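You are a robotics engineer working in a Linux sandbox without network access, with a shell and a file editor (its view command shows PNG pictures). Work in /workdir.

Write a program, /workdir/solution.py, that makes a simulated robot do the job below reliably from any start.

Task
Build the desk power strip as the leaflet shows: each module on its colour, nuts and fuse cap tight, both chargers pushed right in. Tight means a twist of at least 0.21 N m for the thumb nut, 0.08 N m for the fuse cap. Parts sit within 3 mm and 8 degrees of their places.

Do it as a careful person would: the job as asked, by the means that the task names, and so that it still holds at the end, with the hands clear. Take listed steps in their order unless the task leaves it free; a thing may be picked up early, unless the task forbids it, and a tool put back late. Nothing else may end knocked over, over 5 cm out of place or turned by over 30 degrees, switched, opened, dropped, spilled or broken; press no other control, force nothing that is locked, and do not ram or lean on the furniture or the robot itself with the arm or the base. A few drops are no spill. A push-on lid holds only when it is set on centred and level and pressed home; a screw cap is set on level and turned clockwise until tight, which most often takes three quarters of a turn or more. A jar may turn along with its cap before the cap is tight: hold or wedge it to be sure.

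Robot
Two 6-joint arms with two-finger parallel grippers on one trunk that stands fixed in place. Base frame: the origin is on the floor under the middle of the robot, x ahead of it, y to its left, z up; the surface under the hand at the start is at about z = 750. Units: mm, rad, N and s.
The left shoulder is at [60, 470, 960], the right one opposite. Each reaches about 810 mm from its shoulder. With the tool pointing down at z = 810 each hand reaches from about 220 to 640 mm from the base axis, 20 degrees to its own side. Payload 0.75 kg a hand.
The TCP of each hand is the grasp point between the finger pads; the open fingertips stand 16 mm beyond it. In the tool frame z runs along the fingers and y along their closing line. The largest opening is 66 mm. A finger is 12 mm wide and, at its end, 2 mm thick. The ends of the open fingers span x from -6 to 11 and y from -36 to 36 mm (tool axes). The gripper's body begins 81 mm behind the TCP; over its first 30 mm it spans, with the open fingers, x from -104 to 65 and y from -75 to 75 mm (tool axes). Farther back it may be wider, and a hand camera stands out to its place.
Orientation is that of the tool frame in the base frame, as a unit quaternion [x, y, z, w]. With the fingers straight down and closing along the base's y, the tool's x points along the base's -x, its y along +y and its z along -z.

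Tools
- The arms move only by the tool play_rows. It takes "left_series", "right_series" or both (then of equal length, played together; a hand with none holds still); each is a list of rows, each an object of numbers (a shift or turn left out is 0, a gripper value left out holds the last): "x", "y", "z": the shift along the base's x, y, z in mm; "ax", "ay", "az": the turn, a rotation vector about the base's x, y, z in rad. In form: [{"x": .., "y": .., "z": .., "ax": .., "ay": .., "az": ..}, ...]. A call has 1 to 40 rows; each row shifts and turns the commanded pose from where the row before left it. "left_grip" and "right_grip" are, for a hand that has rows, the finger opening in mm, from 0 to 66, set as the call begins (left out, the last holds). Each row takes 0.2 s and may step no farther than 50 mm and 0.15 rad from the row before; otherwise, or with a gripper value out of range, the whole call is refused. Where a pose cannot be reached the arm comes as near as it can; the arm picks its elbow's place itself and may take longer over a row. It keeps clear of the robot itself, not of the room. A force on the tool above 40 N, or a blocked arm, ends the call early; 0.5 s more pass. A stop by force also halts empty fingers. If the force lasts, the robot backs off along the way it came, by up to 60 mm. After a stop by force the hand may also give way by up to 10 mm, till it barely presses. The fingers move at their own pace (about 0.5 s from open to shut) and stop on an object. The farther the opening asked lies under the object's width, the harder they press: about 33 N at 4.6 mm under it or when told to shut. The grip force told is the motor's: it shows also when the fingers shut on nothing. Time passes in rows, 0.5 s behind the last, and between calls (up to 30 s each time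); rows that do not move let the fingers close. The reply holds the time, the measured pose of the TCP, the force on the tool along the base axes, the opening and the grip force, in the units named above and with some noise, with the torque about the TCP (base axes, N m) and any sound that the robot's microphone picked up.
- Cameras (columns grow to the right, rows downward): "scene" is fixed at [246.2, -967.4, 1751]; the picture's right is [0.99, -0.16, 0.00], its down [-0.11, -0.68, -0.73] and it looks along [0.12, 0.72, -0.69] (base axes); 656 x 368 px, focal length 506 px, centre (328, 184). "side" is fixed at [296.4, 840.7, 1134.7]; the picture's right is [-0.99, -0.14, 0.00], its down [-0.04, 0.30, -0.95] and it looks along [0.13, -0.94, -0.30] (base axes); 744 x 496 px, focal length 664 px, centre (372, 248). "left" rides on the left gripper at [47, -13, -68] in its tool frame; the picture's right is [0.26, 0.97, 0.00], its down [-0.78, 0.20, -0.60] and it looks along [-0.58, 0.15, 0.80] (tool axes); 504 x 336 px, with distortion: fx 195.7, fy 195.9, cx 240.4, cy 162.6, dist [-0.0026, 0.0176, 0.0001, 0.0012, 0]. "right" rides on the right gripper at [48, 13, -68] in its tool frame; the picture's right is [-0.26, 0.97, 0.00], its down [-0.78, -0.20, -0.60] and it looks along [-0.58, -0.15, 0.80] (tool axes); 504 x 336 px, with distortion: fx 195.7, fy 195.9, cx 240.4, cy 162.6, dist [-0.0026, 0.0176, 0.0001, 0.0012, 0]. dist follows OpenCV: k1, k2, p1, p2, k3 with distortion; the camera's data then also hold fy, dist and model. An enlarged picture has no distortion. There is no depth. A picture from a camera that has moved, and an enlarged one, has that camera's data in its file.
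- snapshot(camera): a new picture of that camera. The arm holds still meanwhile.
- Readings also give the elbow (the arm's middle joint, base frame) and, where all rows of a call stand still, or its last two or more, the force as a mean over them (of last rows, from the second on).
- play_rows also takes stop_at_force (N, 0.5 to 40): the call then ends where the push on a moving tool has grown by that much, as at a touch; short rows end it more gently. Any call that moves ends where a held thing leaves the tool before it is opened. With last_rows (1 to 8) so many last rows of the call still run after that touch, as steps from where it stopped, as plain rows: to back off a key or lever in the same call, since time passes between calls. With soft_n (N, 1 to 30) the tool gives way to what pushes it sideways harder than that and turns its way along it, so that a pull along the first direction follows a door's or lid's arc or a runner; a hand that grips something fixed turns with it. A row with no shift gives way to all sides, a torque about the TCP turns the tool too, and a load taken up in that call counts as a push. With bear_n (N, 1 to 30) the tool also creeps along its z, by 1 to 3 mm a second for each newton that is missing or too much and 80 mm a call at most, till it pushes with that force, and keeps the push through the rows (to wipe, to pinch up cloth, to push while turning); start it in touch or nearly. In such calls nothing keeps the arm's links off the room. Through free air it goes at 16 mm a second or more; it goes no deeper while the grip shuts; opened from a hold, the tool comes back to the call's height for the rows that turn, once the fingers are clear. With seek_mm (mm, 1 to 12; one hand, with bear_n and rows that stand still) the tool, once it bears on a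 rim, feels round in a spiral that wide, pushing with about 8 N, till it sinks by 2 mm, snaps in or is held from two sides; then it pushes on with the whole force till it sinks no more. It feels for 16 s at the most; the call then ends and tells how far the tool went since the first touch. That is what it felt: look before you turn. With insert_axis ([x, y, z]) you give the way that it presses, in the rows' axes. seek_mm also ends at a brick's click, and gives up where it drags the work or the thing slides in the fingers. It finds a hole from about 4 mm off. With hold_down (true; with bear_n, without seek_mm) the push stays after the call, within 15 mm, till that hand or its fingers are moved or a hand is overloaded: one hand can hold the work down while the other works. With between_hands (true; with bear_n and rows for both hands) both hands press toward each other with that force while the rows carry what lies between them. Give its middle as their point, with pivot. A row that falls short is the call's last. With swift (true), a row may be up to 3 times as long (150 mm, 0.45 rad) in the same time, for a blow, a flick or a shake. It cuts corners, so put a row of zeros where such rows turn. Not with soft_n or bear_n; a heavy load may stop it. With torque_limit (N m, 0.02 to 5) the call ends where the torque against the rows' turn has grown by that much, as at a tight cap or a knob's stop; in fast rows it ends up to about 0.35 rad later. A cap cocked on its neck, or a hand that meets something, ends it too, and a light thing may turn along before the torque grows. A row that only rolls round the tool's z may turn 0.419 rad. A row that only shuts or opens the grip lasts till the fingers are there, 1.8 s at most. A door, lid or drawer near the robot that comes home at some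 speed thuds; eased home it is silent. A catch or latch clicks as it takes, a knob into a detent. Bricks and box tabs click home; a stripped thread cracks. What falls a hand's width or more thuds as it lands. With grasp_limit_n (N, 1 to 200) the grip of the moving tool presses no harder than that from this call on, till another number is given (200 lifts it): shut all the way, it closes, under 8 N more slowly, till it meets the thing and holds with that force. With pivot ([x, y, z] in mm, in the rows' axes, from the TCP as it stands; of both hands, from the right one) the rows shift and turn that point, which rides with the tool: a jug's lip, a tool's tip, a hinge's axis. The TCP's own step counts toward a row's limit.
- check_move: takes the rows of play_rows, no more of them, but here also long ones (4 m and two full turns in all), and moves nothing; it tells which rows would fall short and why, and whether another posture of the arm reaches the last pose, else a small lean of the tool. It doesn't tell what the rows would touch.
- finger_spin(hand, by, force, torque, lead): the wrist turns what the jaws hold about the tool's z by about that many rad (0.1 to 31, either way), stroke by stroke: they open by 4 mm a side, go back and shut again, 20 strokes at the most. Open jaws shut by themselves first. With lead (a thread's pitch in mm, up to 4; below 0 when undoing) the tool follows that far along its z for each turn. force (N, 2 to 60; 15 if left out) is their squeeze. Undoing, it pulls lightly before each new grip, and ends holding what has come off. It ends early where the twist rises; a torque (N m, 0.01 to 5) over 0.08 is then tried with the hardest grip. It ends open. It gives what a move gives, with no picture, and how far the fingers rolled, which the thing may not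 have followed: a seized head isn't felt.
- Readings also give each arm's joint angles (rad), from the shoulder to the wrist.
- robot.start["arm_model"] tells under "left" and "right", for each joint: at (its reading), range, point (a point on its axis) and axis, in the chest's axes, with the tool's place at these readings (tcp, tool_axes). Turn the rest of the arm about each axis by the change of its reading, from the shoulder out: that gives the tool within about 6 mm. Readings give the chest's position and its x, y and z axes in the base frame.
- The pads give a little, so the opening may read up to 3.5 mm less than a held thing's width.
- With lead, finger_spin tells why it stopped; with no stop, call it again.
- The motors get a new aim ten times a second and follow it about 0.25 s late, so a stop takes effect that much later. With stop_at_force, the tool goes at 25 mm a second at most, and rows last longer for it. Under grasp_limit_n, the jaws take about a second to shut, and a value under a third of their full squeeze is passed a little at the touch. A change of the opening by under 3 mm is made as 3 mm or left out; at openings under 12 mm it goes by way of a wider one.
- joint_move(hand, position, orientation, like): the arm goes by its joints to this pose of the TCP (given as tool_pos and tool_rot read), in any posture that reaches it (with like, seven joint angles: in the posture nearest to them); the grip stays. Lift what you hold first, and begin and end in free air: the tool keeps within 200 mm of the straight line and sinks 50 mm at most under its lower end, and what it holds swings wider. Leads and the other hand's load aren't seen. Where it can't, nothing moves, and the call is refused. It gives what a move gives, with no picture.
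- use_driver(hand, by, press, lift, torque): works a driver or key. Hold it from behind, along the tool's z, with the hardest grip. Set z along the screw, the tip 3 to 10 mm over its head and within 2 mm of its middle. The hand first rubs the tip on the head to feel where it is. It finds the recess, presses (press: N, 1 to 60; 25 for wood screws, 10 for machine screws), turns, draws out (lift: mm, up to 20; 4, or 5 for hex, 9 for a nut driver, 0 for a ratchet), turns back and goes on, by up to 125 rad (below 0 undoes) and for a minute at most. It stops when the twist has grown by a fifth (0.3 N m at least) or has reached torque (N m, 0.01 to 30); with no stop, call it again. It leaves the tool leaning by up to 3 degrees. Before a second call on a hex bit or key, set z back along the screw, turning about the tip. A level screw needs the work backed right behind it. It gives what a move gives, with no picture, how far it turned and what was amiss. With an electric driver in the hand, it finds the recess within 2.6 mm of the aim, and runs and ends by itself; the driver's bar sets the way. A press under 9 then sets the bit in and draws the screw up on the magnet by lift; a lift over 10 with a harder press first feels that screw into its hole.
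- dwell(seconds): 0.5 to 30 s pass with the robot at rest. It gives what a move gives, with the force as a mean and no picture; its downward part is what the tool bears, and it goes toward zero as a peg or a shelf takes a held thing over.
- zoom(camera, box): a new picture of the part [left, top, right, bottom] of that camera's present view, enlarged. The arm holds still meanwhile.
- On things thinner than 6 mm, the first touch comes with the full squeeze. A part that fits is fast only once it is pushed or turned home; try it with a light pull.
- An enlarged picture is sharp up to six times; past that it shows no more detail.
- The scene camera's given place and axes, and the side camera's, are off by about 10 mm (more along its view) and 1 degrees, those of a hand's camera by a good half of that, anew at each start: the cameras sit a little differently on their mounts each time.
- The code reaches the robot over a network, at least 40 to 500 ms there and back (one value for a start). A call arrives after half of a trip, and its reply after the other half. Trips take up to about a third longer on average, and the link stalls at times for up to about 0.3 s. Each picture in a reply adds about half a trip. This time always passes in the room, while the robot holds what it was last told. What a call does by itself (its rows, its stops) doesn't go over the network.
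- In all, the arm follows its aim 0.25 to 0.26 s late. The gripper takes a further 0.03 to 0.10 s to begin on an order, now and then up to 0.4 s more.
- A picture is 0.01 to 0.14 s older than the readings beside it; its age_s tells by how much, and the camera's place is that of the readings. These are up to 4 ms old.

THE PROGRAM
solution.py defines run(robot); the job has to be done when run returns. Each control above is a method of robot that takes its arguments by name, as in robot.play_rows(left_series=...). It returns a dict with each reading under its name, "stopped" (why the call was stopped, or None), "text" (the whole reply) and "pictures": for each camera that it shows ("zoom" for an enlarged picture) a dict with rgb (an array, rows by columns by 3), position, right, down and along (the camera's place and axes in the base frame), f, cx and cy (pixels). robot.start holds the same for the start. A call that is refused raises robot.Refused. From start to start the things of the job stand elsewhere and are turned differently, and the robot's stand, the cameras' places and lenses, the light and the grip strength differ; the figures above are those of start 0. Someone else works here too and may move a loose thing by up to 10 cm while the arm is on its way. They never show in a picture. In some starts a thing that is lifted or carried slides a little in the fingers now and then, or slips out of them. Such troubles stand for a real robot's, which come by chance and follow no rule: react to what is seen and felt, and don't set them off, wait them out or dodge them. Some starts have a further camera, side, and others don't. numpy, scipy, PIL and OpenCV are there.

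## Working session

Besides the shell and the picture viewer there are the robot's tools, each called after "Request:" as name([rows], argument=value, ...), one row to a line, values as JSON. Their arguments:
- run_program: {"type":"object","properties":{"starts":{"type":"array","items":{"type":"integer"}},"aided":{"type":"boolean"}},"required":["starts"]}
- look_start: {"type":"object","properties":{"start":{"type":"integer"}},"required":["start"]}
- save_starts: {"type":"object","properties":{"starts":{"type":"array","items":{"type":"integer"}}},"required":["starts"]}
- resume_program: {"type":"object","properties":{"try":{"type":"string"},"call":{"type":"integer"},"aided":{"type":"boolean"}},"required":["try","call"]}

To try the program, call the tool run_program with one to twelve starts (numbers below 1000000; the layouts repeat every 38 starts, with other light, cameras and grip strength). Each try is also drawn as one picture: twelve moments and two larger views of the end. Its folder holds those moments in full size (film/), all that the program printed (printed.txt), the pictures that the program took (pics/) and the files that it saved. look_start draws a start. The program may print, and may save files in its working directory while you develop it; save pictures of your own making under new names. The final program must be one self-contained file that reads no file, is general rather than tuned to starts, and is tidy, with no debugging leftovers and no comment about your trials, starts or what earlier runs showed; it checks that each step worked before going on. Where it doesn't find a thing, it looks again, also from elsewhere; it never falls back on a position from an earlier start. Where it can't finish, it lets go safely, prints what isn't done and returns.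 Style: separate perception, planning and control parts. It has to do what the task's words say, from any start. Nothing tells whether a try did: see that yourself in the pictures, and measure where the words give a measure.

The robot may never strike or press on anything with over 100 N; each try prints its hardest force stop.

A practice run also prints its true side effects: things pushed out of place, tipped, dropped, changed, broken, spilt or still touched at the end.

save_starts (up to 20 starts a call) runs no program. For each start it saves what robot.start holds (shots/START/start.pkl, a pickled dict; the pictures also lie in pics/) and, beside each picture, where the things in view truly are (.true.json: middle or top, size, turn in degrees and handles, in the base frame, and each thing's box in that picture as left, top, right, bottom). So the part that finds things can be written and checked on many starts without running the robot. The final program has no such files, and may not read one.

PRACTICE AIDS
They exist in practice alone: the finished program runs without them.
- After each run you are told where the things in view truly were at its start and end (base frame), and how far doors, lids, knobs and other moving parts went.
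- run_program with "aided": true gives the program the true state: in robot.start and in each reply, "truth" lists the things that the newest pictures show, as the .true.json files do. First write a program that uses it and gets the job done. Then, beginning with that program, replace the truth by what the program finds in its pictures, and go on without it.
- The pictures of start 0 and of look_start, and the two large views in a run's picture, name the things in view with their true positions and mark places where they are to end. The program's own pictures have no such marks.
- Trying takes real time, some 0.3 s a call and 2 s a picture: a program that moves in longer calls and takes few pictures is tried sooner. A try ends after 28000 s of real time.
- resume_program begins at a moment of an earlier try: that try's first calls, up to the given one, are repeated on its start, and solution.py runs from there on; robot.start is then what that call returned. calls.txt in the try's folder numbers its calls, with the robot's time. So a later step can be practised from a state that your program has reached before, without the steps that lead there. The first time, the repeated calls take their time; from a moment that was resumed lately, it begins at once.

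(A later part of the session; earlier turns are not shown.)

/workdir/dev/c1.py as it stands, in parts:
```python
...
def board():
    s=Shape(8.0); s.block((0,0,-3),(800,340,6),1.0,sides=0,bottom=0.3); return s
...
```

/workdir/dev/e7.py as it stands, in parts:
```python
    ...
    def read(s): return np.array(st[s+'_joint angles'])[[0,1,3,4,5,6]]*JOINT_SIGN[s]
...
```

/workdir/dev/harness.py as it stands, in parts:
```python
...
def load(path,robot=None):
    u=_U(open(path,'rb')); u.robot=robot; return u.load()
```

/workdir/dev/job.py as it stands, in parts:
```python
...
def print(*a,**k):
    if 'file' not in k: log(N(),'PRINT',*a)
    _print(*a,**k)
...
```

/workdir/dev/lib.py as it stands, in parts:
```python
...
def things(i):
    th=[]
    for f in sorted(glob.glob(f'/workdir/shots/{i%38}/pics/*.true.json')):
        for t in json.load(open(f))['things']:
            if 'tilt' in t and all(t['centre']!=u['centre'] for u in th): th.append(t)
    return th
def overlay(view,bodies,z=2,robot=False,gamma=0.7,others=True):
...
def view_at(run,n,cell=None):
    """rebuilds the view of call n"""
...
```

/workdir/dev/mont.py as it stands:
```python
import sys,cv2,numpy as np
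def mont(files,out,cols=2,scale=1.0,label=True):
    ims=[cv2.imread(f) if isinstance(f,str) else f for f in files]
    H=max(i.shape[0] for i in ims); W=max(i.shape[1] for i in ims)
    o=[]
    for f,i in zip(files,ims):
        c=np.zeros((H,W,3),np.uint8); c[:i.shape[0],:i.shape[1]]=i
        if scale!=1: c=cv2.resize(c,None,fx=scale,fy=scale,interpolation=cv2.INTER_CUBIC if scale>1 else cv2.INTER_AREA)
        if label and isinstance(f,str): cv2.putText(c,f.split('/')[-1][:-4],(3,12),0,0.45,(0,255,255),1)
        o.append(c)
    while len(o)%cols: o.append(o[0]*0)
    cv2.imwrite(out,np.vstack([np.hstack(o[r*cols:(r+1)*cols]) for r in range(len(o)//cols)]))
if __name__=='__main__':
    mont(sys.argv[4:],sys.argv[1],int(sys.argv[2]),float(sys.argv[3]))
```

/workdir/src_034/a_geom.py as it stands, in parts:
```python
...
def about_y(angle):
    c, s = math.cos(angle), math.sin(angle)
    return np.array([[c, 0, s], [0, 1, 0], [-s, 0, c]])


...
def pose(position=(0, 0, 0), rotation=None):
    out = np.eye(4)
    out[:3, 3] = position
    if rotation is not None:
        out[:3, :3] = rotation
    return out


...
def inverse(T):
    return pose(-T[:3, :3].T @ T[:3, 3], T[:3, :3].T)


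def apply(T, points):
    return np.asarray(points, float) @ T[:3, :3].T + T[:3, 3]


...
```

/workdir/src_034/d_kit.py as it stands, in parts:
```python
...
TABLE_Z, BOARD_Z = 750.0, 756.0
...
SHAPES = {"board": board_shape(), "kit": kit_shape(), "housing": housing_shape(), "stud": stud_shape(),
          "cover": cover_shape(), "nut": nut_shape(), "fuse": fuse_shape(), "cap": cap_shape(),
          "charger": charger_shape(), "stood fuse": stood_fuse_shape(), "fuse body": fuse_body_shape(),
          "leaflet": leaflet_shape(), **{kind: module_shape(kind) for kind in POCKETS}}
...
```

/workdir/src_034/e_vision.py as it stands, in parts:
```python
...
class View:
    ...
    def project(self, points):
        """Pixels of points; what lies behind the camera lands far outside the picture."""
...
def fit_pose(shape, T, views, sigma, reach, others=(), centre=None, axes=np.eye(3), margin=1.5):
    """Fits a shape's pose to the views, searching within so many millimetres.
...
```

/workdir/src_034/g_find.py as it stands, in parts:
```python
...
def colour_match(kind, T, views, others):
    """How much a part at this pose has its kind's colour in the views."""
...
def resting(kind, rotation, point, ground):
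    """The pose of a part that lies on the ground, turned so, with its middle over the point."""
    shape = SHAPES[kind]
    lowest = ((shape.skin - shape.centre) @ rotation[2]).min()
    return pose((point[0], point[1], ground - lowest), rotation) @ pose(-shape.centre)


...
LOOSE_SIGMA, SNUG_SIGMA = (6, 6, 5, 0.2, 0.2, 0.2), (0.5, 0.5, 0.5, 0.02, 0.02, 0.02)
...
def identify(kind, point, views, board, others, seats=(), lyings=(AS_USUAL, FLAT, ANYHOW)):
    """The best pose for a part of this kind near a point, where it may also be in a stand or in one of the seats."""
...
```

```bash
cd /workdir; ls runs/034_start138/o | awk -F_ '$1>=579 && $1<=612' | tr '\n' ' '; python3 dev/mont.py /tmp/m.png 2 1.0 $(ls runs/034_start138/o/058[0-4]_i.jpg runs/034_start138/o/06{08,09,10,11}_i.jpg 2>/dev/null); awk '$1>=850 && $1<=1100' runs/034_start138/dev.txt | grep -E "ADOPT|PRINT|hollow|PLAN|LOCATE|inspect cap score 0.[5-9].*\[3" | cut -c1-130
```

```text
0579_mfuse.jpg 0579_strip.jpg 0582_i.jpg 0584_i.jpg 0590_i.jpg 0592_i.jpg 0594_i.jpg 0596_i.jpg 0598_i.jpg 0600_i.jpg 0606_mfuse.jpg 0606_strip.jpg 0609_i.jpg 0611_i.jpg 898 ADOPT 0.61 (array([-69.,  16.,  64.]), 69)
902   hollowness cap l d [ 0.1 -3.9  2.9 -0.3  0.5  0.7] sup 0.24 213
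902   hollow -0.02
902   hollowness cap l d [ 5.8 -0.3 -3.5 -0.3 -0.5  0.8] sup 0.17 208
902   hollow 0.02
902 PRINT Trying again: the cap's open end is not to be made out.
906 LOCATE cap
1009   inspect cap score 0.51 [37. 15. 67.] tilt 68
1063   inspect cap score 0.65 [378. -13.  13.] tilt 88
1063 ADOPT 0.65 (array([378., -13.,  13.]), 87)
1067   hollowness cap r d [-1.2 -0.3  0.4 -1.3  0.   0.1] sup 0.59 209
1067   hollow 0.37
1067   hollowness cap r d [-0.2  0.5  2.5 -2.9  0.1 -0. ] sup 0.49 204
1067   hollow -0.00
1067 PLAN cap 0 [377 -12  13] pick:r0/w26 pass:l45/w26 seat:l0/w26
1078 PLAN cap 0 [381 -17  55] pass:l45/w26 seat:l0/w26
1094 PLAN cap 0 [ 37   8 125] seat:l1/w26
```

View /tmp/m.png

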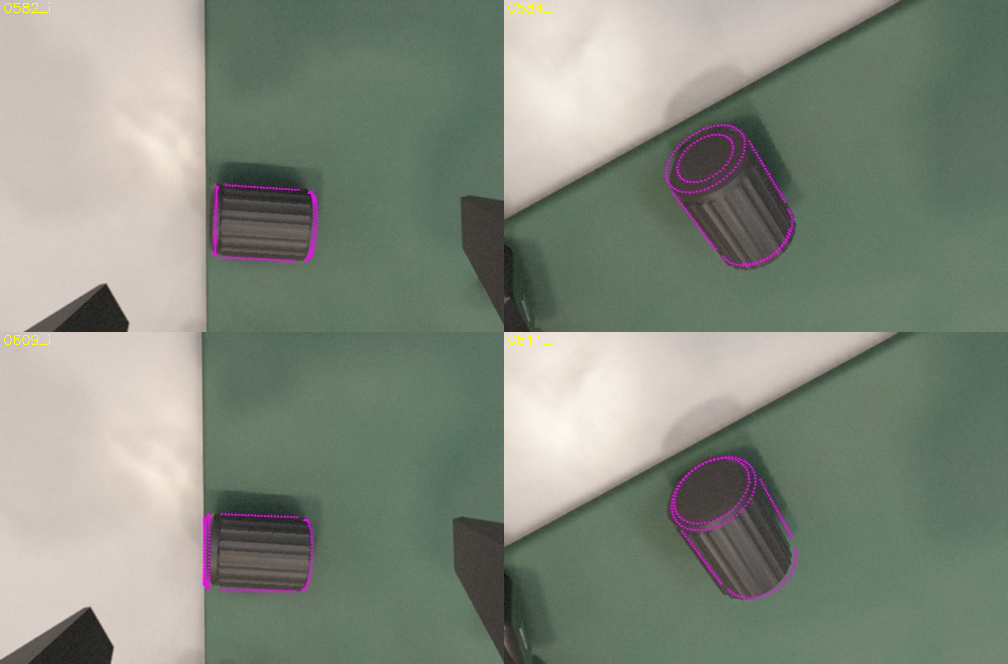

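```bash
cd /workdir; cat src/g_find.py
```

```text
# ======================================================================================
# Perception: finding the loose parts by their colours and their edges.
# ======================================================================================

def colour_match(kind, T, views, others):
    """How much a part at this pose has its kind's colour in the views."""
    tinted, shares = SHAPES["fuse body" if kind == "fuse" else kind], []
    for view in views:
        eye = apply(inverse(T), view.eye)
        facing = (unit(eye - tinted.skin) * tinted.normals).sum(1) > 0.3
        points = (tinted.skin - tinted.normals)[facing][::3]
        points = apply(T, points[~SHAPES[kind].hides(points, eye, -1.5)])
        shares += list(view.colour_at(COLOURS[kind], points[view.shows(points, others)]))
    return np.mean(shares) if shares else 0.3


def banding(T, views, others):
    """How much the metal ends of a fuse at this pose differ from its body in the views."""
    contrasts = []
    for view in views:
        toward = 3.0 * unit(apply(inverse(T), view.eye) * (1, 1, 0))
        for end, body in ((3, 9), (29, 23)):
            points = apply(T, [about_z(a) @ toward + z * EZ for z in (end, body) for a in (-0.6, 0, 0.6)])
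            if view.shows(points, others).all():
                metal, white = view.look_up(view.smooth, view.project(points)).reshape(2, 3, 3)
                contrasts.append(np.abs(metal - white).mean() / (white.mean() + 8))
    return np.mean(contrasts) if contrasts else 0.2


def ground_at(board, points):
    """The height of the board or the table under each point."""
    return np.where((np.abs(apply(inverse(board), points)[..., :2]) < BOARD_SIZE / 2).all(-1), BOARD_Z, TABLE_Z)


def tops_at(points, bodies, board):
    """The height of what is uppermost under each point."""
    tops, above = ground_at(board, points), points * (1, 1, 0) + (BOARD_Z + 120) * EZ
    for shape, T in bodies:
        plumbs = np.tile(-120 * T[2, :3], (len(points), 1))
        tops = np.maximum(tops, above[:, 2] - 120 * shape.first_touch(apply(inverse(T), above), plumbs))
    return tops


def resting(kind, rotation, point, ground):
    """The pose of a part that lies on the ground, turned so, with its middle over the point."""
    shape = SHAPES[kind]
    lowest = ((shape.skin - shape.centre) @ rotation[2]).min()
    return pose((point[0], point[1], ground - lowest), rotation) @ pose(-shape.centre)


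def trued(kind, T):
    """The same pose, a round part being spun about its axis till its y lies level."""
    if kind not in ROUND or math.sin(tilt_of(T)) < 0.02:
        return T
    return T @ turn(EZ * math.atan2(T[2, 1], T[2, 0]))


def unspun(kind, T, before):
    """The same pose, a round part being spun about its axis as it was before."""
    return pose(T[:3, 3], turn_onto(before[:3, 2], T[:3, 2]) @ before[:3, :3]) if kind in ROUND else T


def stands(kind, board):
    return [board @ pose((x, y, IN_STAND[kind])) for x, y in STANDS.get(kind, ())]


def laid_flat(kind, T, board):
    """The pose in which a part near T lies flat on the ground or in its stand, or None if it doesn't."""
    T = trued(kind, T)
    middle = apply(T, SHAPES[kind].centre)
    axis = np.abs(T[2, :3]).argmax()
    up = T[:3, axis] * np.sign(T[2, axis])
    sunk = IN_STAND.get(kind, 0.0) if T[2, 2] > 0.9 else 0.0
    flat = resting(kind, turn_onto(up, EZ) @ T[:3, :3], middle, ground_at(board, middle) + sunk)
    off = difference(flat @ pose(SHAPES[kind].centre), T @ pose(SHAPES[kind].centre))
    return flat if -2.5 < off[2] < 5 and norm(off[3:]) * SHAPES[kind].radius < 2.0 else None


# How a part may lie: as it mostly does, flat on any of its sides, or leaning on something.
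AS_USUAL, FLAT, ANYHOW = range(3)


def likely_rotations(kind, lying):
    """The rotations to try, in the board's axes, in one list for each way of lying."""
    if lying == ANYHOW:
        tipped = [about_z(yaw * DEG) @ about_y(tip * DEG) @ rest for rest in (UPRIGHT, about_z(90 * DEG), ON_EDGE)
                  for yaw in (0, 90, 180, 270) for tip in range(5, 180, 10)]
        return [tipped, Rotation.random(160 if kind in ROUND else 400, random_state=1).as_matrix()]
    groups = []
    for rest in USUAL_RESTS[kind] if lying == AS_USUAL else RESTS[kind]:
        upright = abs(rest[2, 2]) > 0.9
        yaws = [0] if upright and kind in ROUND else range(0, 180 if upright else 360, 15)
        groups.append([about_z(yaw * DEG) @ rest for yaw in yaws])
    return groups


def best_views(views, point, others, count):
    """The hands' views that show the surroundings of a point best."""
    ball = point + 14 * np.vstack([np.eye(3), -np.eye(3)[:2]])
    views = [view for view in views if view.camera in SIDES]
    worth = [view.shows(ball, others).mean() ** 2 * min(view.scale(point), 1.5) for view in views]
    return [views[k] for k in np.argsort(worth)[::-1][:count] if worth[k] > 0.05]


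def credit(kind, fit, views, others):
    """How well the views bear out a part at a fitted pose, from 0 to 1."""
    colour = ramp(colour_match(kind, fit.pose, views, others), 0.05, 0.35) if kind in COLOURS else 1.0
    bands = ramp(banding(fit.pose, views, others), 0.06, 0.16) if kind == "fuse" else 1.0
    return fit.support * colour * bands * ramp(fit.count, 15, 60)


Sighting = collections.namedtuple("Sighting", "score kind pose")
BEYOND_DOUBT = 0.8
LOOSE_SIGMA, SNUG_SIGMA = (6, 6, 5, 0.2, 0.2, 0.2), (0.5, 0.5, 0.5, 0.02, 0.02, 0.02)


def fuse_in_stand(T, views, others):
    """The sighting of a fuse in the stand at T; others are the bodies around it, but for the board."""
    fit = fit_pose(SHAPES["stood fuse"], T, views, (3, 3, 1, 0.01, 0.01, 0.01), 7, others)
    others = others + [(SHAPES["board"], fit.pose @ pose((*-np.array(STANDS["fuse"][0]), 0)))]
    alone = fit_pose(SHAPES["fuse"], fit.pose, views, SNUG_SIGMA, 3, others)
    return Sighting(credit("fuse", alone, views, others), "fuse", fit.pose)


def overlaps(kind, T, others, board):
    """Whether a part at this pose would reach deep into the ground, another body or a stand that isn't its own."""
    shape = SHAPES[kind]
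    core = apply(T, shape.centre + 0.68 * (shape.skin - shape.centre))
    if kind not in STANDS or T[2, 2] < 0.95:
        others = others + [(SHAPES["board"], board)]
    return ((core[:, 2] < ground_at(board, core) - 2.5).any()
            or any(other.gap(apply(inverse(place), core), 1.0) < 0 for other, place in others))


class Relief:
    """The heights of what is uppermost around a point, for a part to be let down on."""

    STEPS = np.arange(-64, 65, 2.0)

    def __init__(self, point, bodies, board):
        self.point, self.ground = point, float(ground_at(board, point))
        grid = point + np.array([(x, y, 0) for x in self.STEPS for y in self.STEPS])
        self.heights = tops_at(grid, bodies, board).reshape(len(self.STEPS), -1)

    def let_down(self, kind, T, shifts):
        """The shifts that take a part, moved level by each of these, down till it touches."""
        shape = SHAPES[kind]
        skin = apply(T, shape.skin[::1 + len(shape.skin) // 150])
        middle = apply(T, shape.centre)
        spots = (middle + 0.88 * (skin - middle) - self.point + shifts[:, None])[..., :2]
        i, j = np.clip(np.rint((spots - self.STEPS[0]) / 2).astype(int), 0, len(self.STEPS) - 1).T
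        return shifts + np.outer((self.heights[i, j].T - skin[:, 2]).max(1), EZ)


def rough_poses(kind, point, views, others, board, lying):
    """A few poses near a point, each resting on something, from which to fit a part."""
    shape, relief = SHAPES[kind], Relief(point, others, board)

    def best(starts, spread, step, count):
        level = np.array(list(itertools.product(steps_within(spread, step), steps_within(spread, step), [0])))
        starts = [shifted(T, relief.let_down(kind, T, np.zeros((1, 3)))[0]) for T in starts]
        shifts = np.array([relief.let_down(kind, T, level) for T in starts])
        return promising(shape, starts, shifts, views[:3], step, others, count, colour=COLOURS[kind])

    def tipped(starts, by):
        tips = np.random.default_rng(0).normal(0, by, (12, 3))
        return starts + [swung(T, apply(T, shape.centre), tip) for T in starts for tip in tips]

    groups = [[resting(kind, board[:3, :3] @ rotation, point, BOARD_Z) for rotation in group]
              for group in likely_rotations(kind, lying)]
    if lying != ANYHOW:
        return [T for group in groups for T in best(group, 20, 4.0, 3 if len(groups) == 1 else 2)]
    return [T for group, by in zip(groups, (0.07, 0.17))
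            for T in best(tipped(best(group, 20, 4.0, 20), by), 5, 2.5, 8)]


def identify(kind, point, views, board, others, seats=(), lyings=(AS_USUAL, FLAT, ANYHOW)):
    """The best pose for a part of this kind near a point, where it may also be in a stand or in one of the seats."""
    shape, around_it = SHAPES[kind], others + [(SHAPES["board"], board)]
    views = best_views(views, point, around_it, 6)
    homes = [T for T in stands(kind, board) + list(seats) if norm(T[:2, 3] - point[:2]) < 30]
    if views and kind == "fuse" and homes and homes[0][2, 3] < BOARD_Z + 1:
        stood = fuse_in_stand(homes.pop(0), views, others)
        if stood.score > 0.5:
            return stood._replace(score=max(stood.score, 0.7))

    def at_home(T):
        return any(norm(T[:2, 3] - home[:2, 3]) < 4 and tilt_of(T) < 0.28 for home in homes)

    fits, starts = [], list(homes)
    for lying in lyings if views else ():
        for T in starts + rough_poses(kind, point, views, around_it, board, lying):
            fit = fit_pose(shape, T, views, LOOSE_SIGMA, 6, around_it)
            if at_home(fit.pose) or not overlaps(kind, fit.pose, others, board):
                fits.append(fit._replace(support=credit(kind, fit, views, around_it) + 0.01 * fit.support))
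        starts, best = [], best_fit(fits) if fits else None
        if best and best.support > 0.73 and (at_home(best.pose) or laid_flat(kind, best.pose, board) is not None):
            break
    if not fits:
        return Sighting(0.0, kind, None)
    fit = fit_pose(shape, best_fit(fits).pose, views, LOOSE_SIGMA, 3, around_it)
    witnesses = sum(len(visible_edges(view, shape, fit.pose, around_it)[0]) > 25 for view in views)
    return Sighting(credit(kind, fit, views, around_it) * (1.0 if witnesses > 1 else 0.75), kind, fit.pose)


def likelihood(sighting, board):
    """A sighting's score, raised if the part lies flat on the ground, where little else looks like it."""
    flat = sighting.pose is not None and laid_flat(sighting.kind, sighting.pose, board) is not None
    return sighting.score + 0.18 * flat


def search_grid(board, others, aloft):
    """Points at the height of a part's middle, and which of them are open: those beside the bodies,
    or else those on top of the housing and the cover."""
    xs, ys = np.arange(-620, 621, 5.0), np.arange(-190, 301, 5.0)
    grid = apply(board, np.stack(np.meshgrid(xs, ys, [18.0], indexing="ij"), -1).reshape(-1, 3))
    is_open = np.full(len(grid), not aloft)
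    for shape, T in others:
        within = np.abs(apply(inverse(T), grid - 10 * EZ) - shape.centre) < shape.half + 3
        if not aloft:
            is_open &= ~within.all(1)
        elif shape.radius > 200 and shape is not SHAPES["leaflet"]:
            over = within[:, :2].all(1)
            grid[over, 2] = np.maximum(grid[over, 2], BOARD_Z + (60 if shape is SHAPES["housing"] else 26))
            is_open |= over
    return grid, is_open, (len(xs), len(ys))


def likely_spots(colours, views, board, others, aloft=False):
    """For each colour, the places where the views show it together with edges, the likeliest first."""
    grid, is_open, size = search_grid(board, others, aloft)
    seen, busy, tinted = np.zeros(len(grid)), np.zeros(len(grid)), np.zeros((len(colours), len(grid)))
    for view in views:
        beyond = grid + (grid - view.eye) * (8 if aloft else 16) / (view.eye[2] - grid[:, 2:])
        shown = is_open.copy()
        shown[is_open] = view.shows(beyond[is_open], others, 4.0)
        points = grid[shown]
        seen[shown] += 1
        busy[shown] += view.look_up(cv2.blur(np.linalg.norm(view.field(1.0), axis=2), (5, 5)), view.project(points))
        for row, colour in zip(tinted, colours):
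            row[shown] += view.colour_at(colour, points)

    def spread(values, width):
        return cv2.GaussianBlur((values / (seen + 0.5)).reshape(size), (0, 0), width)

    def without_ridges(image):
        ridges = [cv2.morphologyEx(image, cv2.MORPH_OPEN, np.ones(bar, np.uint8)) for bar in ((17, 1), (1, 17))]
        return (image - np.maximum(*ridges)).ravel()

    beside_board = np.maximum(np.abs(apply(inverse(board), grid)[:, :2]) - BOARD_SIZE / 2, 0)
    spots = {}
    for row, colour in zip(tinted, colours):
        standing_out = np.maximum(spread(row, 1.5) - (0.5 if colour == "white" else 1.0) * spread(row, 7.0), 0)
        worth = without_ridges(standing_out * spread(busy, 2.0) ** (2 if colour == "white" else 1))
        worth *= (is_open | (not aloft)) / (1 + (beside_board ** 2).sum(1) / 60 ** 2)
        spots[colour] = []
        while len(spots[colour]) < 7 and worth.max() > 0.004:
            spots[colour].append(grid[worth.argmax()])
            worth[np.linalg.norm(grid - spots[colour][-1], axis=1) < 30] = 0
    return spots


def find_parts(kinds, views, board, others):
    """Sightings of as many of these parts as the views show; others are the bodies known on the board."""
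    wanted, others, found = list(kinds), list(others), []

    def accept(sightings, least):
        for sighting in sorted(sightings, key=lambda sighting: -sighting.score):
            score, kind, T = sighting
            if score > least and kind in wanted and not overlaps(kind, T, others, board):
                wanted.remove(kind)
                others.append((SHAPES[kind], T))
                found.append(sighting)

    for lying, count, least in ((AS_USUAL, 6, 0.65), (AS_USUAL, 6, 0.57), (FLAT, 3, 0.57), (ANYHOW, 3, 0.53)):
        colours, sightings = sorted({COLOURS[kind] for kind in wanted}), []
        for colour, spots in likely_spots(colours, views, board, others).items() if colours else ():
            for spot in spots[:count]:
                if all(norm(apply(seen.pose, SHAPES[seen.kind].centre) - spot) > 34 for seen in found):
                    sightings += [identify(kind, spot, views, board, others, lyings=[lying])
                                  for kind in sorted(set(wanted)) if COLOURS[kind] == colour]
                    accept(sightings, 0.75)
        accept(sightings, least)
    return found


def find_lost(kind, views, board, others, seats):
    """Sightings of what may be a lost part, on the board or on the strip, the likeliest first."""
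    colour, sightings = COLOURS[kind], []
    rows = [likely_spots([colour], views, board, others, aloft)[colour][:4] for aloft in (False, True)]
    for spot in itertools.chain(*itertools.zip_longest(*rows)):
        if spot is not None and all(likelihood(seen, board) < BEYOND_DOUBT for seen in sightings):
            sighting = identify(kind, spot, views, board, others, seats)
            if sighting.score > 0.42:
                sightings.append(sighting)
    return sorted(sightings, key=lambda sighting: -likelihood(sighting, board))


def find_leaflet(views, board, others):
    """The pose of the leaflet behind the board, or None if the views don't show it."""
    shape, guess = SHAPES["leaflet"], board @ pose((-50, 225, TABLE_Z - BOARD_Z))
    views = sorted(views, key=lambda view: -len(visible_edges(view, shape, guess)[0]))[:5]
    fit = track(shape, guess, views, (8, 8, 1, 0.003, 0.003, 0.03), 70, 0.22, others, (0, 40, 70))
    return fit.pose if fit.support > 0.53 else None


def pocket_places(views, housing):
    """For each kind of module, where along the housing the pockets of its colour lie."""
    kinds = [kind for kind, xs in POCKETS.items() for _ in xs]
    patch = np.array([(x, y, POCKET_FLOOR + 0.3) for x in (-7, 0, 7) for y in (-7, 0, 7)])
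    match = 0.1 * np.eye(len(kinds))
    for k, x in enumerate(POCKET_XS):
        points = apply(housing, patch + x * EX)
        shown = [(view, points[view.shows(points, [(SHAPES["housing"], housing)])]) for view in views]
        for n, kind in enumerate(kinds):
            match[n, k] += np.concatenate([[0]] + [view.colour_at(COLOURS[kind], at) for view, at in shown]).mean()
    places = collections.defaultdict(list)
    for n, k in zip(*linear_sum_assignment(match, maximize=True)):
        places[kinds[n]].append(POCKET_XS[k])
    return dict(places)


def hollowness(view, T, others):
    """How much darker than its rim the middle of the cap's lower end looks, or None if that is out of sight."""
    if unit(view.eye - T[:3, 3]) @ T[:3, 2] > -0.3:
        return None
    T = track(SHAPES["cap"], T, [view], (2, 2, 1, 0.03, 0.03, 0.03), 6, 0.0, others, axes=view.pose[:3, :3]).pose
    angles = np.arange(24) * math.pi / 12
    ring = np.c_[np.cos(angles), np.sin(angles), 0 * angles]
    levels = []
    for points in (np.vstack([2 * ring, 5 * ring]), 10.5 * ring):
        points = apply(T, points - 0.3 * EZ)
        shown = view.shows(points, others)
        if shown.mean() < 0.6:
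            return None
        levels.append(np.median(view.look_up(view.smooth, view.project(points[shown])).mean(1)) + 4)
    return 1 - levels[0] / levels[1]


def cap_right_way(T, views, others):
    """The cap's pose with its lower end where the views show the hollow, or None if they can't tell."""
    middle = pose(SHAPES["cap"].centre)
    both = [T, T @ middle @ turn(EY * math.pi) @ inverse(middle)]
    seen = [[value for view in views if (value := hollowness(view, end, others)) is not None] for end in both]
    depths = [np.mean(values) if values else 0.25 for values in seen]
    return both[int(np.argmax(depths))] if abs(depths[0] - depths[1]) > 0.08 else None
```

```bash
cd /workdir; cat dev/lib.py; cat dev/t40.py | head -40; ls runs/034_start138/*.pkl | tr '\n' ' '; ls runs/034_start138/pics | sed -n '200,206p'; sed -n 1,286p src/e_vision.py
```

```text
import sys; sys.path.insert(0,"/workdir/dev")
import glob,json,pickle,os,sys,time
for _f in sorted(glob.glob('/workdir/src/[a-z]_*.py')): exec(compile(open(_f).read(),_f,'exec'))
from mont import mont
np.set_printoptions(suppress=True,linewidth=200,precision=2)
def load_picture(f):
    j=json.load(open(f[:-4]+'.json')); j['rgb']=cv2.imread(f)[...,::-1].copy(); return j
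def things(i):
    th=[]
    for f in sorted(glob.glob(f'/workdir/shots/{i%38}/pics/*.true.json')):
        for t in json.load(open(f))['things']:
            if 'tilt' in t and all(t['centre']!=u['centre'] for u in th): th.append(t)
    return th
def overlay(view,bodies,z=2,robot=False,gamma=0.7,others=True):
    im=cv2.resize((255*(view.rgb[...,::-1]/255.)**gamma).astype(np.uint8),None,fx=z,fy=z,interpolation=cv2.INTER_CUBIC)
    def dots(P,c):
        for p in (view.project(P)+0.5)*z-0.5:
            if abs(p).max()<5000: cv2.circle(im,tuple(np.round(p*4).astype(int)),3,c,-1,cv2.LINE_AA,2)
    for k,(sh,T) in enumerate(bodies):
        dots(visible_edges(view,sh,T,[b for j,b in enumerate(bodies) if j!=k and others])[0],(255,0,255))
    if robot:
        for sh,T in view.robot: dots(apply(T,sh.skin[np.abs(sh.normals).sum(1)==0]),(0,255,255))
    return im
exec(open('/workdir/dev/harness.py').read().replace("LOG=open('dev.txt','a')","LOG=sys.stdout"))
def calls(run):
    f=open(run+'/log.pkl','rb'); out=[]
    while True:
        try: out.append(pickle.load(f))
        except Exception: return out
def view_at(run,n,cell=None):
    """rebuilds the view of call n"""
    L=calls(run); cs=sorted(int(os.path.basename(f)[1:-4]) for f in glob.glob(run+'/c*.pkl'))
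    if cell is None: cell,_=load(run+'/c%d.pkl'%max(c for c in cs if c<n))
    rd=dict(cell.link.readings)
    for e in L:
        if e['n']<=n: rd.update({k:v for k,v in e.items() if k!='pictures'})
    e=[e for e in L if e['n']==n][0]; cam=e['call'][1]['camera']; pic=dict(list(e['pictures'].values())[0])
    order=[x['n'] for x in L if x['pictures']]
    fs=sorted(glob.glob(run+'/pics/*.png'),key=lambda f:int(os.path.basename(f).split('_')[0]))
    for f in fs:
        j=json.load(open(f[:-4]+'.json'))
        if np.allclose(j['position'],pic['position'],atol=.051) and abs(j['f']-pic['f'])<.06 and abs(j['cx']-pic['cx'])<.06: pic['rgb']=cv2.imread(f)[...,::-1].copy(); break
    v=cell.rig.view(pic,cam,rd); v.n=n; return cell,v
exec(open('/workdir/dev/lib.py').read())
def show(cell,part):
    for m in MARGINS:
        t=time.time(); r=plan_for(cell,part,m)
        if r or m is MARGINS[-1]:
            print('   ',MARGINS.index(m),r and ' '.join('%s:%s%.0f/w%.0f'%(s.action,s.side[0],180-tilt_of(s.pose@s.grasp.tool)/DEG,s.grasp.width) for s in r),'%.1f s'%(time.time()-t)); break
if __name__=='__main__':
  for name in sys.argv[1:]:
    cell,V,kind,vis,point=load(glob.glob('/workdir/dev/bench/*%s*'%name)[0]); B=cell.board.pose
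    for p in cell.parts+[cell.housing,cell.board,cell.leaflet]: p.shape=SHAPES[p.kind]
    lost=[q for q in cell.parts if q.kind==kind and not q.sure]; part=lost[0]
    for q in lost: q.pose=None
    s=identify(kind,apply(B,vis[0][0]),V,B,cell.things(cell.board)); note(cell,part,s)
    print(name,kind,'%.2f'%s.score,apply(inverse(B),part.middle).round(),part.middle.round(),int(tilt_of(part.pose)/DEG)); show(cell,part)
runs/034_start138/c106.pkl runs/034_start138/c1067.pkl runs/034_start138/c1078.pkl runs/034_start138/c1094.pkl runs/034_start138/c1115.pkl runs/034_start138/c1152.pkl runs/034_start138/c1165.pkl runs/034_start138/c1181.pkl runs/034_start138/c1201.pkl runs/034_start138/c121.pkl runs/034_start138/c1213.pkl runs/034_start138/c126.pkl runs/034_start138/c137.pkl runs/034_start138/c154.pkl runs/034_start138/c165.pkl runs/034_start138/c173.pkl runs/034_start138/c185.pkl runs/034_start138/c200.pkl runs/034_start138/c212.pkl runs/034_start138/c220.pkl runs/034_start138/c232.pkl runs/034_start138/c247.pkl runs/034_start138/c259.pkl runs/034_start138/c281.pkl runs/034_start138/c293.pkl runs/034_start138/c313.pkl runs/034_start138/c405.pkl runs/034_start138/c41.pkl runs/034_start138/c417.pkl runs/034_start138/c437.pkl runs/034_start138/c52.pkl runs/034_start138/c530.pkl runs/034_start138/c541.pkl runs/034_start138/c558.pkl runs/034_start138/c579.pkl runs/034_start138/c602.pkl runs/034_start138/c606.pkl runs/034_start138/c68.pkl runs/034_start138/c741.pkl runs/034_start138/c744.pkl runs/034_start138/c79.pkl runs/034_start138/c904.pkl runs/034_start138/c906.pkl runs/034_start138/c95.pkl runs/034_start138/log.pkl 1134_zoom.png
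1136_zoom.json
1136_zoom.png
1138_zoom.json
1138_zoom.png
1140_zoom.json
1140_zoom.png


# ======================================================================================
# Perception: pictures, and poses fitted to the edges in them.
# ======================================================================================

def ramp(values, none, full):
    return np.clip((values - none) / (full - none), 0, 1)


def greenness(rgb):
    """How much each pixel looks like the board."""
    r, g, b = np.moveaxis(np.log(cv2.blur(rgb, (3, 3)).astype(np.float32) + 8), -1, 0)
    return np.clip((np.minimum(g - r, 3 * (g - b)) - 0.12) / 0.15, 0, 1)


def likeness(colour, rgb, board_light):
    """How much these pixel values look like a colour, from 0 to 1."""
    r, g, b = np.moveaxis(np.log(rgb + 8), -1, 0)
    light = rgb.mean(-1) / board_light
    grey = ramp(np.abs(r - g), 0.3, 0.17) * ramp(np.abs(b - g), 0.4, 0.25)
    return {"yellow": ramp(g - b, 0.45, 0.75) * ramp(r - g, -0.15, 0) * ramp(r - g, 0.8, 0.55),
            "red": ramp(r - g, 0.5, 0.8),
            "green": ramp(g - r, 0.4, 0.6) * ramp(g - b, 0.22, 0.42),
            "blue": ramp(b - g, 0.2, 0.4),
            "white": grey * ramp(light, 0.9, 1.5),
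            "black": grey * ramp(light, 1.1, 0.7)}[colour]


class View:
    """A picture, the camera's pose, and the bodies of the robot that stand in the way."""

    jitter = 1.2e-3  # the angle by which the camera's aim may be off

    def __init__(self, picture, camera):
        self.camera = camera
        self.rgb = picture["rgb"]
        self.size = np.array(self.rgb.shape[1::-1])
        axes = np.c_[picture["right"], picture["down"], picture["along"]]
        self.read = pose(picture["position"], Rotation.from_matrix(axes).as_matrix())
        self.pose = self.read
        self.focal = np.array([picture["f"], picture.get("fy", picture["f"])])
        self.centre = np.array([picture["cx"], picture["cy"]]) - 0.5
        self.dist = picture.get("dist")
        self.joints, self.openings = {}, {}
        self.robot, self.tints = [], {}

    @property
    def eye(self):
        return self.pose[:3, 3]

    def smooth(self):
        return cv2.GaussianBlur(self.rgb.astype(np.float32), (0, 0), 0.7)

    def field(self, blur):
        """Where edges are and which way they run: the gradient's doubled angle, blurred."""
        gx, gy = cv2.Sobel(self.smooth, -1, 1, 0) / 8, cv2.Sobel(self.smooth, -1, 0, 1) / 8
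        xx, yy, xy = (gx * gx).sum(2), (gy * gy).sum(2), (gx * gy).sum(2)
        return cv2.GaussianBlur(np.dstack([xx - yy, 2 * xy]) / (xx + yy + 25)[..., None], (0, 0), blur)

    def colour_at(self, colour, points):
        """How much the picture shows a colour at each of these points."""
        if colour not in self.tints:
            sample = self.rgb[::4, ::4]
            board = sample[greenness(sample) > 0.7]
            light = np.median(board.mean(1)) if len(board) > 200 else 65.0
            self.tints[colour] = likeness(colour, self.smooth, light)
        return self.look_up(self.tints[colour], self.project(points))

    def move(self, by):
        """Moves the camera, with the fingers before it."""
        self.pose = by @ self.pose
        self.robot[:2] = [(shape, by @ T) for shape, T in self.robot[:2]]

    def project(self, points):
        """Pixels of points; what lies behind the camera lands far outside the picture."""
        local = (points - self.eye) @ self.pose[:3, :3]
        depth = local[..., 2:]
        flat = np.where(depth > 5, np.clip(local[..., :2] / np.maximum(depth, 5), -9, 9), 9)
        if self.dist is not None:
            k1, k2, p1, p2, k3 = self.dist
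            x, y = flat[..., :1], flat[..., 1:]
            r2 = np.minimum(x * x + y * y, 4)
            skew = np.concatenate([2 * p1 * x * y + p2 * (r2 + 2 * x * x),
                                   p1 * (r2 + 2 * y * y) + 2 * p2 * x * y], -1)
            flat = flat * (1 + r2 * (k1 + r2 * (k2 + r2 * k3))) + skew
        return flat * self.focal + self.centre

    def inside(self, pixels, border=2):
        return ((pixels >= border) & (pixels <= self.size - 1 - border)).all(-1)

    def look_up(self, image, pixels):
        """The image's values at the pixels, zero outside of it."""
        index = np.clip(np.rint(pixels).astype(int), 0, self.size - 1)
        values = image[index[..., 1], index[..., 0]]
        return values * self.inside(pixels, 0).reshape(values.shape[:pixels.ndim - 1] + (1,) * (image.ndim - 2))

    def scale(self, point):
        """Pixels a millimetre at this point."""
        return self.focal[0] / max(20.0, (point - self.eye) @ self.pose[:3, 2])

    def shows(self, points, others=(), margin=1.5):
        """Which points are in the picture, with neither the robot nor the other bodies before them."""
        shown = self.inside(self.project(points))
        for bodies, grow in ((self.robot, margin), (others, -0.1)):
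            for shape, T in bodies:
                if shown.any():
                    back = inverse(T)
                    shown[shown] = ~shape.hides(apply(back, points[shown]), apply(back, self.eye), grow)
        return shown


def visible_edges(view, shape, T, others=(), margin=1.5, most=400):
    """Places, tangents and weights of the shape's edge points that the view shows."""
    eye = apply(inverse(T), view.eye)
    points, tangents, weights = shape.edges(eye)
    kept = np.flatnonzero((weights > 0) & view.inside(view.project(apply(T, points))))
    kept = kept[::1 + len(kept) // (2 * most)]
    kept = kept[~shape.hides(points[kept], eye, -0.15)]
    kept = kept[view.shows(apply(T, points[kept]), others, margin)]
    return apply(T, points[kept]), tangents[kept] @ T[:3, :3].T, weights[kept]


class Match:
    """For each visible edge point of a shape, the nearest edges in the picture, across it."""

    def __init__(self, view, shape, T, reach, others=(), margin=1.5):
        """reach is how far to search, in pixels."""
        self.view = view
        self.points, tangents, self.weights = visible_edges(view, shape, T, others, margin)
        self.count = len(self.points)
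        self.across = unit(cross(self.points - view.eye, tangents))
        if self.count:
            self._measure(tangents, reach)

    def _measure(self, tangents, reach):
        view = self.view
        pixels = view.project(self.points)
        along = unit(view.project(self.points + 0.1 * tangents) - pixels)
        normal = np.c_[-along[:, 1], along[:, 0]]
        gain = ((view.project(self.points + 0.1 * self.across) - pixels) * normal).sum(1) / 0.1
        self.across *= np.sign(gain)[:, None]
        self.gain = np.maximum(np.abs(gain), 1e-3)
        step = 0.5 if reach < 8 else 1.0
        offsets = np.arange(-reach - 2 * step, reach + 2.1 * step, step)
        profile = 0
        for slide in (-1.5, 0, 1.5):
            at = ((pixels + slide * along)[:, None] + offsets[:, None] * normal[:, None]).astype(np.float32)
            profile += cv2.remap(view.smooth, at[..., 0], at[..., 1], cv2.INTER_LINEAR,
                                 borderMode=cv2.BORDER_REPLICATE) / 3
        slope = np.linalg.norm(profile[:, 2:] - profile[:, :-2], axis=2) / (2 * step)
        before, here, after = slope[:, :-2], slope[:, 1:-1], slope[:, 2:]
        peaks = np.where((here >= before) & (here > after), here, 0)
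        best = np.argsort(-peaks, axis=1)[:, :4]
        shift = 0.5 * step * (before - after) / np.minimum(before - 2 * here + after, -1e-6)
        self.offsets = np.take_along_axis(offsets[2:-2] + np.clip(shift, -step, step), best, 1)
        self.strengths = np.clip((np.take_along_axis(peaks, best, 1) - 1.5) / 8, 0, 1) ** 0.5

    def rates(self, centre):
        """Pixels that each point moves across its edge as the shape shifts and turns about centre."""
        return np.c_[self.across, cross(self.points - centre, self.across)] * self.gain[:, None]

    def weigh(self, moved, width):
        """The offsets left to the likeliest edges once the points have moved, and the trust in them."""
        left = self.offsets - moved[:, None]
        trust = self.strengths / (1 + (left / (width + 0.12 * self.gain[:, None])) ** 2) ** 2
        rows, best = np.arange(self.count), trust.argmax(1)
        return left[rows, best], trust[rows, best]

    def precision(self):
        """Each point's weight as a measurement; the points of one picture err together."""
        return self.weights / (0.35 ** 2 + (0.12 * self.gain) ** 2) * min(1.0, 40 / self.weights.sum())


def solve(terms, information, offset, widths):
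    """The step of the unknowns that best fits the matches, given their prior.

    A term is a match and how far its points move with each unknown. Returns the step and
    the share of the edges that then lie on edges in the pictures.
    """
    step = np.zeros(len(offset))
    for width in widths:
        total, pull, found, count = information.copy(), -information @ (offset + step), 0.0, 1e-9
        for match, rates in terms:
            left, trust = match.weigh(rates @ step, width)
            weighted = rates.T * (trust * match.precision())
            total += weighted @ rates
            pull += weighted @ left
            share = min(1.0, 60 / match.weights.sum())
            found += share * match.weights @ match.weigh(rates @ step, 1.2)[1]
            count += share * match.weights.sum()
        step += np.linalg.solve(total, pull)
    return step, found / count


Fit = collections.namedtuple("Fit", "pose support count")


def fit_pose(shape, T, views, sigma, reach, others=(), centre=None, axes=np.eye(3), margin=1.5):
    """Fits a shape's pose to the views, searching within so many millimetres.

    The prior is T with the standard deviations sigma (shift, turn; in the given axes) about
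    centre, a point of the shape.
    """
    pivot = pose(shape.centre if centre is None else centre)
    now = prior = T @ pivot
    frame, aims = np.kron(np.eye(2), axes), np.zeros((len(views), 2))
    information = np.diag(np.r_[np.zeros(6), np.repeat([view.jitter for view in views], 2) ** -2])
    information[:6, :6] = frame @ np.diag(np.array(sigma, float) ** -2) @ frame.T
    for share in (1.0, 0.6, 0.3, 0.0):
        terms, widest = [], 0
        for k, view in enumerate(views):
            pixels = min(24.0, 2.5 + share * reach * view.scale(now[:3, 3]))
            seen = swung(now @ inverse(pivot), view.eye, view.pose[:3, :2] @ aims[k])
            match = Match(view, shape, seen, pixels, others, margin)
            if match.count > 3:
                rates = np.zeros((match.count, len(information)))
                rates[:, :6] = match.rates(now[:3, 3])
                rates[:, 6 + 2 * k:8 + 2 * k] = match.rates(view.eye)[:, 3:] @ view.pose[:3, :2]
                terms.append((match, rates))
                widest = max(widest, pixels)
        offset = np.r_[difference(now, prior), aims.ravel()]
        step, support = solve(terms, information, offset, np.geomspace(max(widest, 1), 0.9 + share, 6))
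        now, aims = nudged(now, step[:6]), aims + step[6:].reshape(aims.shape)
    return Fit(now @ inverse(pivot), support, sum(match.count for match, _ in terms))


def edge_directions(view, points, tangents, weights):
    """What the view's field holds where these edge points lie on edges, weighted to a sum of one."""
    along = unit(view.project(points + 0.5 * tangents) - view.project(points))
    doubled = np.c_[along[:, 1] ** 2 - along[:, 0] ** 2, -2 * along[:, 0] * along[:, 1]]
    return doubled * weights[:, None] / weights.sum()


def promising(shape, starts, shifts, views, step, others=(), count=3, margin=1.5, colour=None):
    """Of the start poses, each shifted in all ways (or all its own), the few that fit the views best."""
    shifts = np.broadcast_to(shifts, (len(starts), *shifts.shape[-2:]))
    scores = np.zeros(shifts.shape[:2])
    for view in views:
        blur = 0.45 * step * view.scale(apply(starts[0], shape.centre))
        field = view.field(max(1.0, 1.4 ** round(math.log(blur, 1.4))))
        for T, ways, score in zip(starts, shifts[:, :, None], scores):
            points, tangents, weights = visible_edges(view, shape, T, others, margin, max(70, int(shape.radius)))
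            if len(points) > 8:
                found = view.look_up(field, view.project(points + ways))
                score += (found * edge_directions(view, points, tangents, weights)).sum((1, 2))
            if len(points) > 8 and colour:
                inside = 0.8 * points[::4] + 0.2 * apply(T, shape.centre)
                score += 0.25 * view.colour_at(colour, inside + ways).mean(1)
    best = []
    for _ in range(count):
        k, n = np.unravel_index(scores.argmax(), scores.shape)
        best.append(shifted(starts[k], shifts[k, n]))
        alike = [norm(difference(T, starts[k])[3:]) * shape.radius < 3 * step for T in starts]
        scores[np.ix_(alike, np.linalg.norm(shifts[k] - shifts[k, n], axis=1) < 1.6 * step)] = -np.inf
    return best


def steps_within(spread, step):
    count = int(spread / step)
    return np.arange(-count, count + 1) * step


def best_fit(fits, favour=0.0):
    """The fit that the edges bear out best; one that is mostly out of sight counts for less."""
    support, count = np.array([(fit.support, fit.count) for fit in fits]).T
    support[0] += favour
    return fits[int(np.argmax(support * np.minimum(1.0, (count + 1) / (0.8 * count.max() + 1)) ** 0.4))]


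def track(shape, T, views, sigma, spread, sweep, others=(), centre=None, axes=np.eye(3), margin=1.5):
    """Fits a shape that may have slid in the plane of the first two axes.

    It may have gone by spread along them and turned by sweep about the third. A fit that lies
    away from T has to be clearly the better one.
    """
    centre = shape.centre if centre is None else centre
    step = max(1.5, spread / 7)
    angles = steps_within(sweep, max(sweep / 4, 1.5 * step / shape.radius))
    starts = [swung(T, apply(T, centre), angle * axes[:, 2]) for angle in angles]
    shifts = np.array(list(itertools.product(steps_within(spread, step), repeat=2))) @ axes[:, :2].T
    starts = [T] + promising(shape, starts, shifts, views, step, others, 2, margin)
    return best_fit([fit_pose(shape, start, views, sigma, 1.5 * step, others, centre, axes, margin)
                     for start in starts], 0.03)
```

```bash
cd /workdir; export OMP_NUM_THREADS=1; grep -n "cap" src/d_kit.py | head; cat > dev/t50.py <<'E'
exec(open('/workdir/dev/lib.py').read())
run='/workdir/runs/034_start138'
cell,_=load(run+'/c579.pkl'); B=cell.board.pose; cap=[p for p in cell.parts if p.kind=='cap'][0]
print('before',apply(inverse(B),cap.middle),cap.pose[:3,2])
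ims=[]
for pair in ((582,584),(609,611),(747,749)):
    V=[view_at(run,n,cell)[1] for n in pair]
    for v in V: v.jitter=3e-3
    others=cell.things(cell.board,cap); ar=others+[(SHAPES['board'],B)]
    s=identify('cap',cap.middle,V,B,others)
    print(pair,'%.2f'%s.score,apply(inverse(B),apply(s.pose,cap.shape.centre)),s.pose[:3,2], 'colour',colour_match('cap',s.pose,V,ar))
    for sg in (1,-1):
      best=[]
      for dx in range(-4,5,2):
        for dy in (-2,0,2):
          T=resting('cap',B[:3,:3]@about_y(sg*np.pi/2),apply(B,(378+dx,-13+dy,0)),BOARD_Z)
          f=fit_pose(cap.shape,T,V,LOOSE_SIGMA,3,ar); best.append(f)
      f=max(best,key=lambda f:f.support)
      print('   ',sg,'%.2f'%f.support,apply(inverse(B),apply(f.pose,cap.shape.centre)),f.pose[:3,2],[round(fit_pose(cap.shape,f.pose,[v],(1,1,1,.01,.01,.01),2,ar).support,2) for v in V])
      if pair[0]==582:
        for v in V:
          im=overlay(v,[(cap.shape,f.pose)],z=3,gamma=0.5); c=(v.project(apply(f.pose,cap.shape.centre))*3).astype(int); ims.append(im[c[1]-240:c[1]+240,c[0]-260:c[0]+260])
cv2.imwrite('/tmp/m.png',np.vstack([np.hstack(ims[:2]),np.hstack(ims[2:])]))
E
python3 dev/t50.py
```

```text
20:           "network module": "blue", "nut": "yellow", "fuse": "white", "cap": "black", "charger": "black"}
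21:ROUND = ("nut", "fuse", "cap")
30:            "cap": Fitting("fuse module", POCKET_FLOOR + NECK_TOP, 53.3, 49.0),
35:THREADS = {"nut": Thread(1.25, 0.21, 0.38), "cap": Thread(3.0, 0.08, 0.2)}
39:RESTS = {"nut": (UPRIGHT, UPSIDE_DOWN, ON_SIDE), "fuse": (ON_SIDE,), "cap": (UPRIGHT, ON_SIDE, UPSIDE_DOWN),
42:USUAL_RESTS = {kind: rests[:2 if kind in ("nut", "cap") else 1] for kind, rests in RESTS.items()}
149:def cap_shape():
248:          "cover": cover_shape(), "nut": nut_shape(), "fuse": fuse_shape(), "cap": cap_shape(),
before [378.62 -20.18  13.2 ] [0.02 1.   0.  ]
(582, 584) 0.51 [376.3  -12.5   12.11] [ 0.02  1.   -0.05] colour 0.9209340558030863
    1 0.62 [377.74 -13.19  13.41] [-0.02 -1.    0.04] [np.float64(0.69), np.float64(0.56)]
    -1 0.55 [377.76 -13.94  14.86] [ 0.03  1.   -0.06] [np.float64(0.59), np.float64(0.47)]
(609, 611) 0.53 [379.22 -15.18  17.45] [-0.03 -0.99  0.11] colour 0.9350463175617676
    1 0.60 [377.84 -13.13  13.43] [-0.02 -1.    0.04] [np.float64(0.63), np.float64(0.57)]
    -1 0.52 [376.51 -12.6   12.58] [ 0.02  1.   -0.05] [np.float64(0.64), np.float64(0.49)]
(747, 749) 0.54 [379.28 -15.25  17.69] [-0.03 -0.99  0.11] colour 0.9258631976298647
    1 0.62 [377.73 -12.84  12.96] [-0.02 -1.    0.03] [np.float64(0.69), np.float64(0.56)]
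    -1 0.54 [377.69 -13.71  14.54] [ 0.03  1.   -0.06] [np.float64(0.62), np.float64(0.49)]
```

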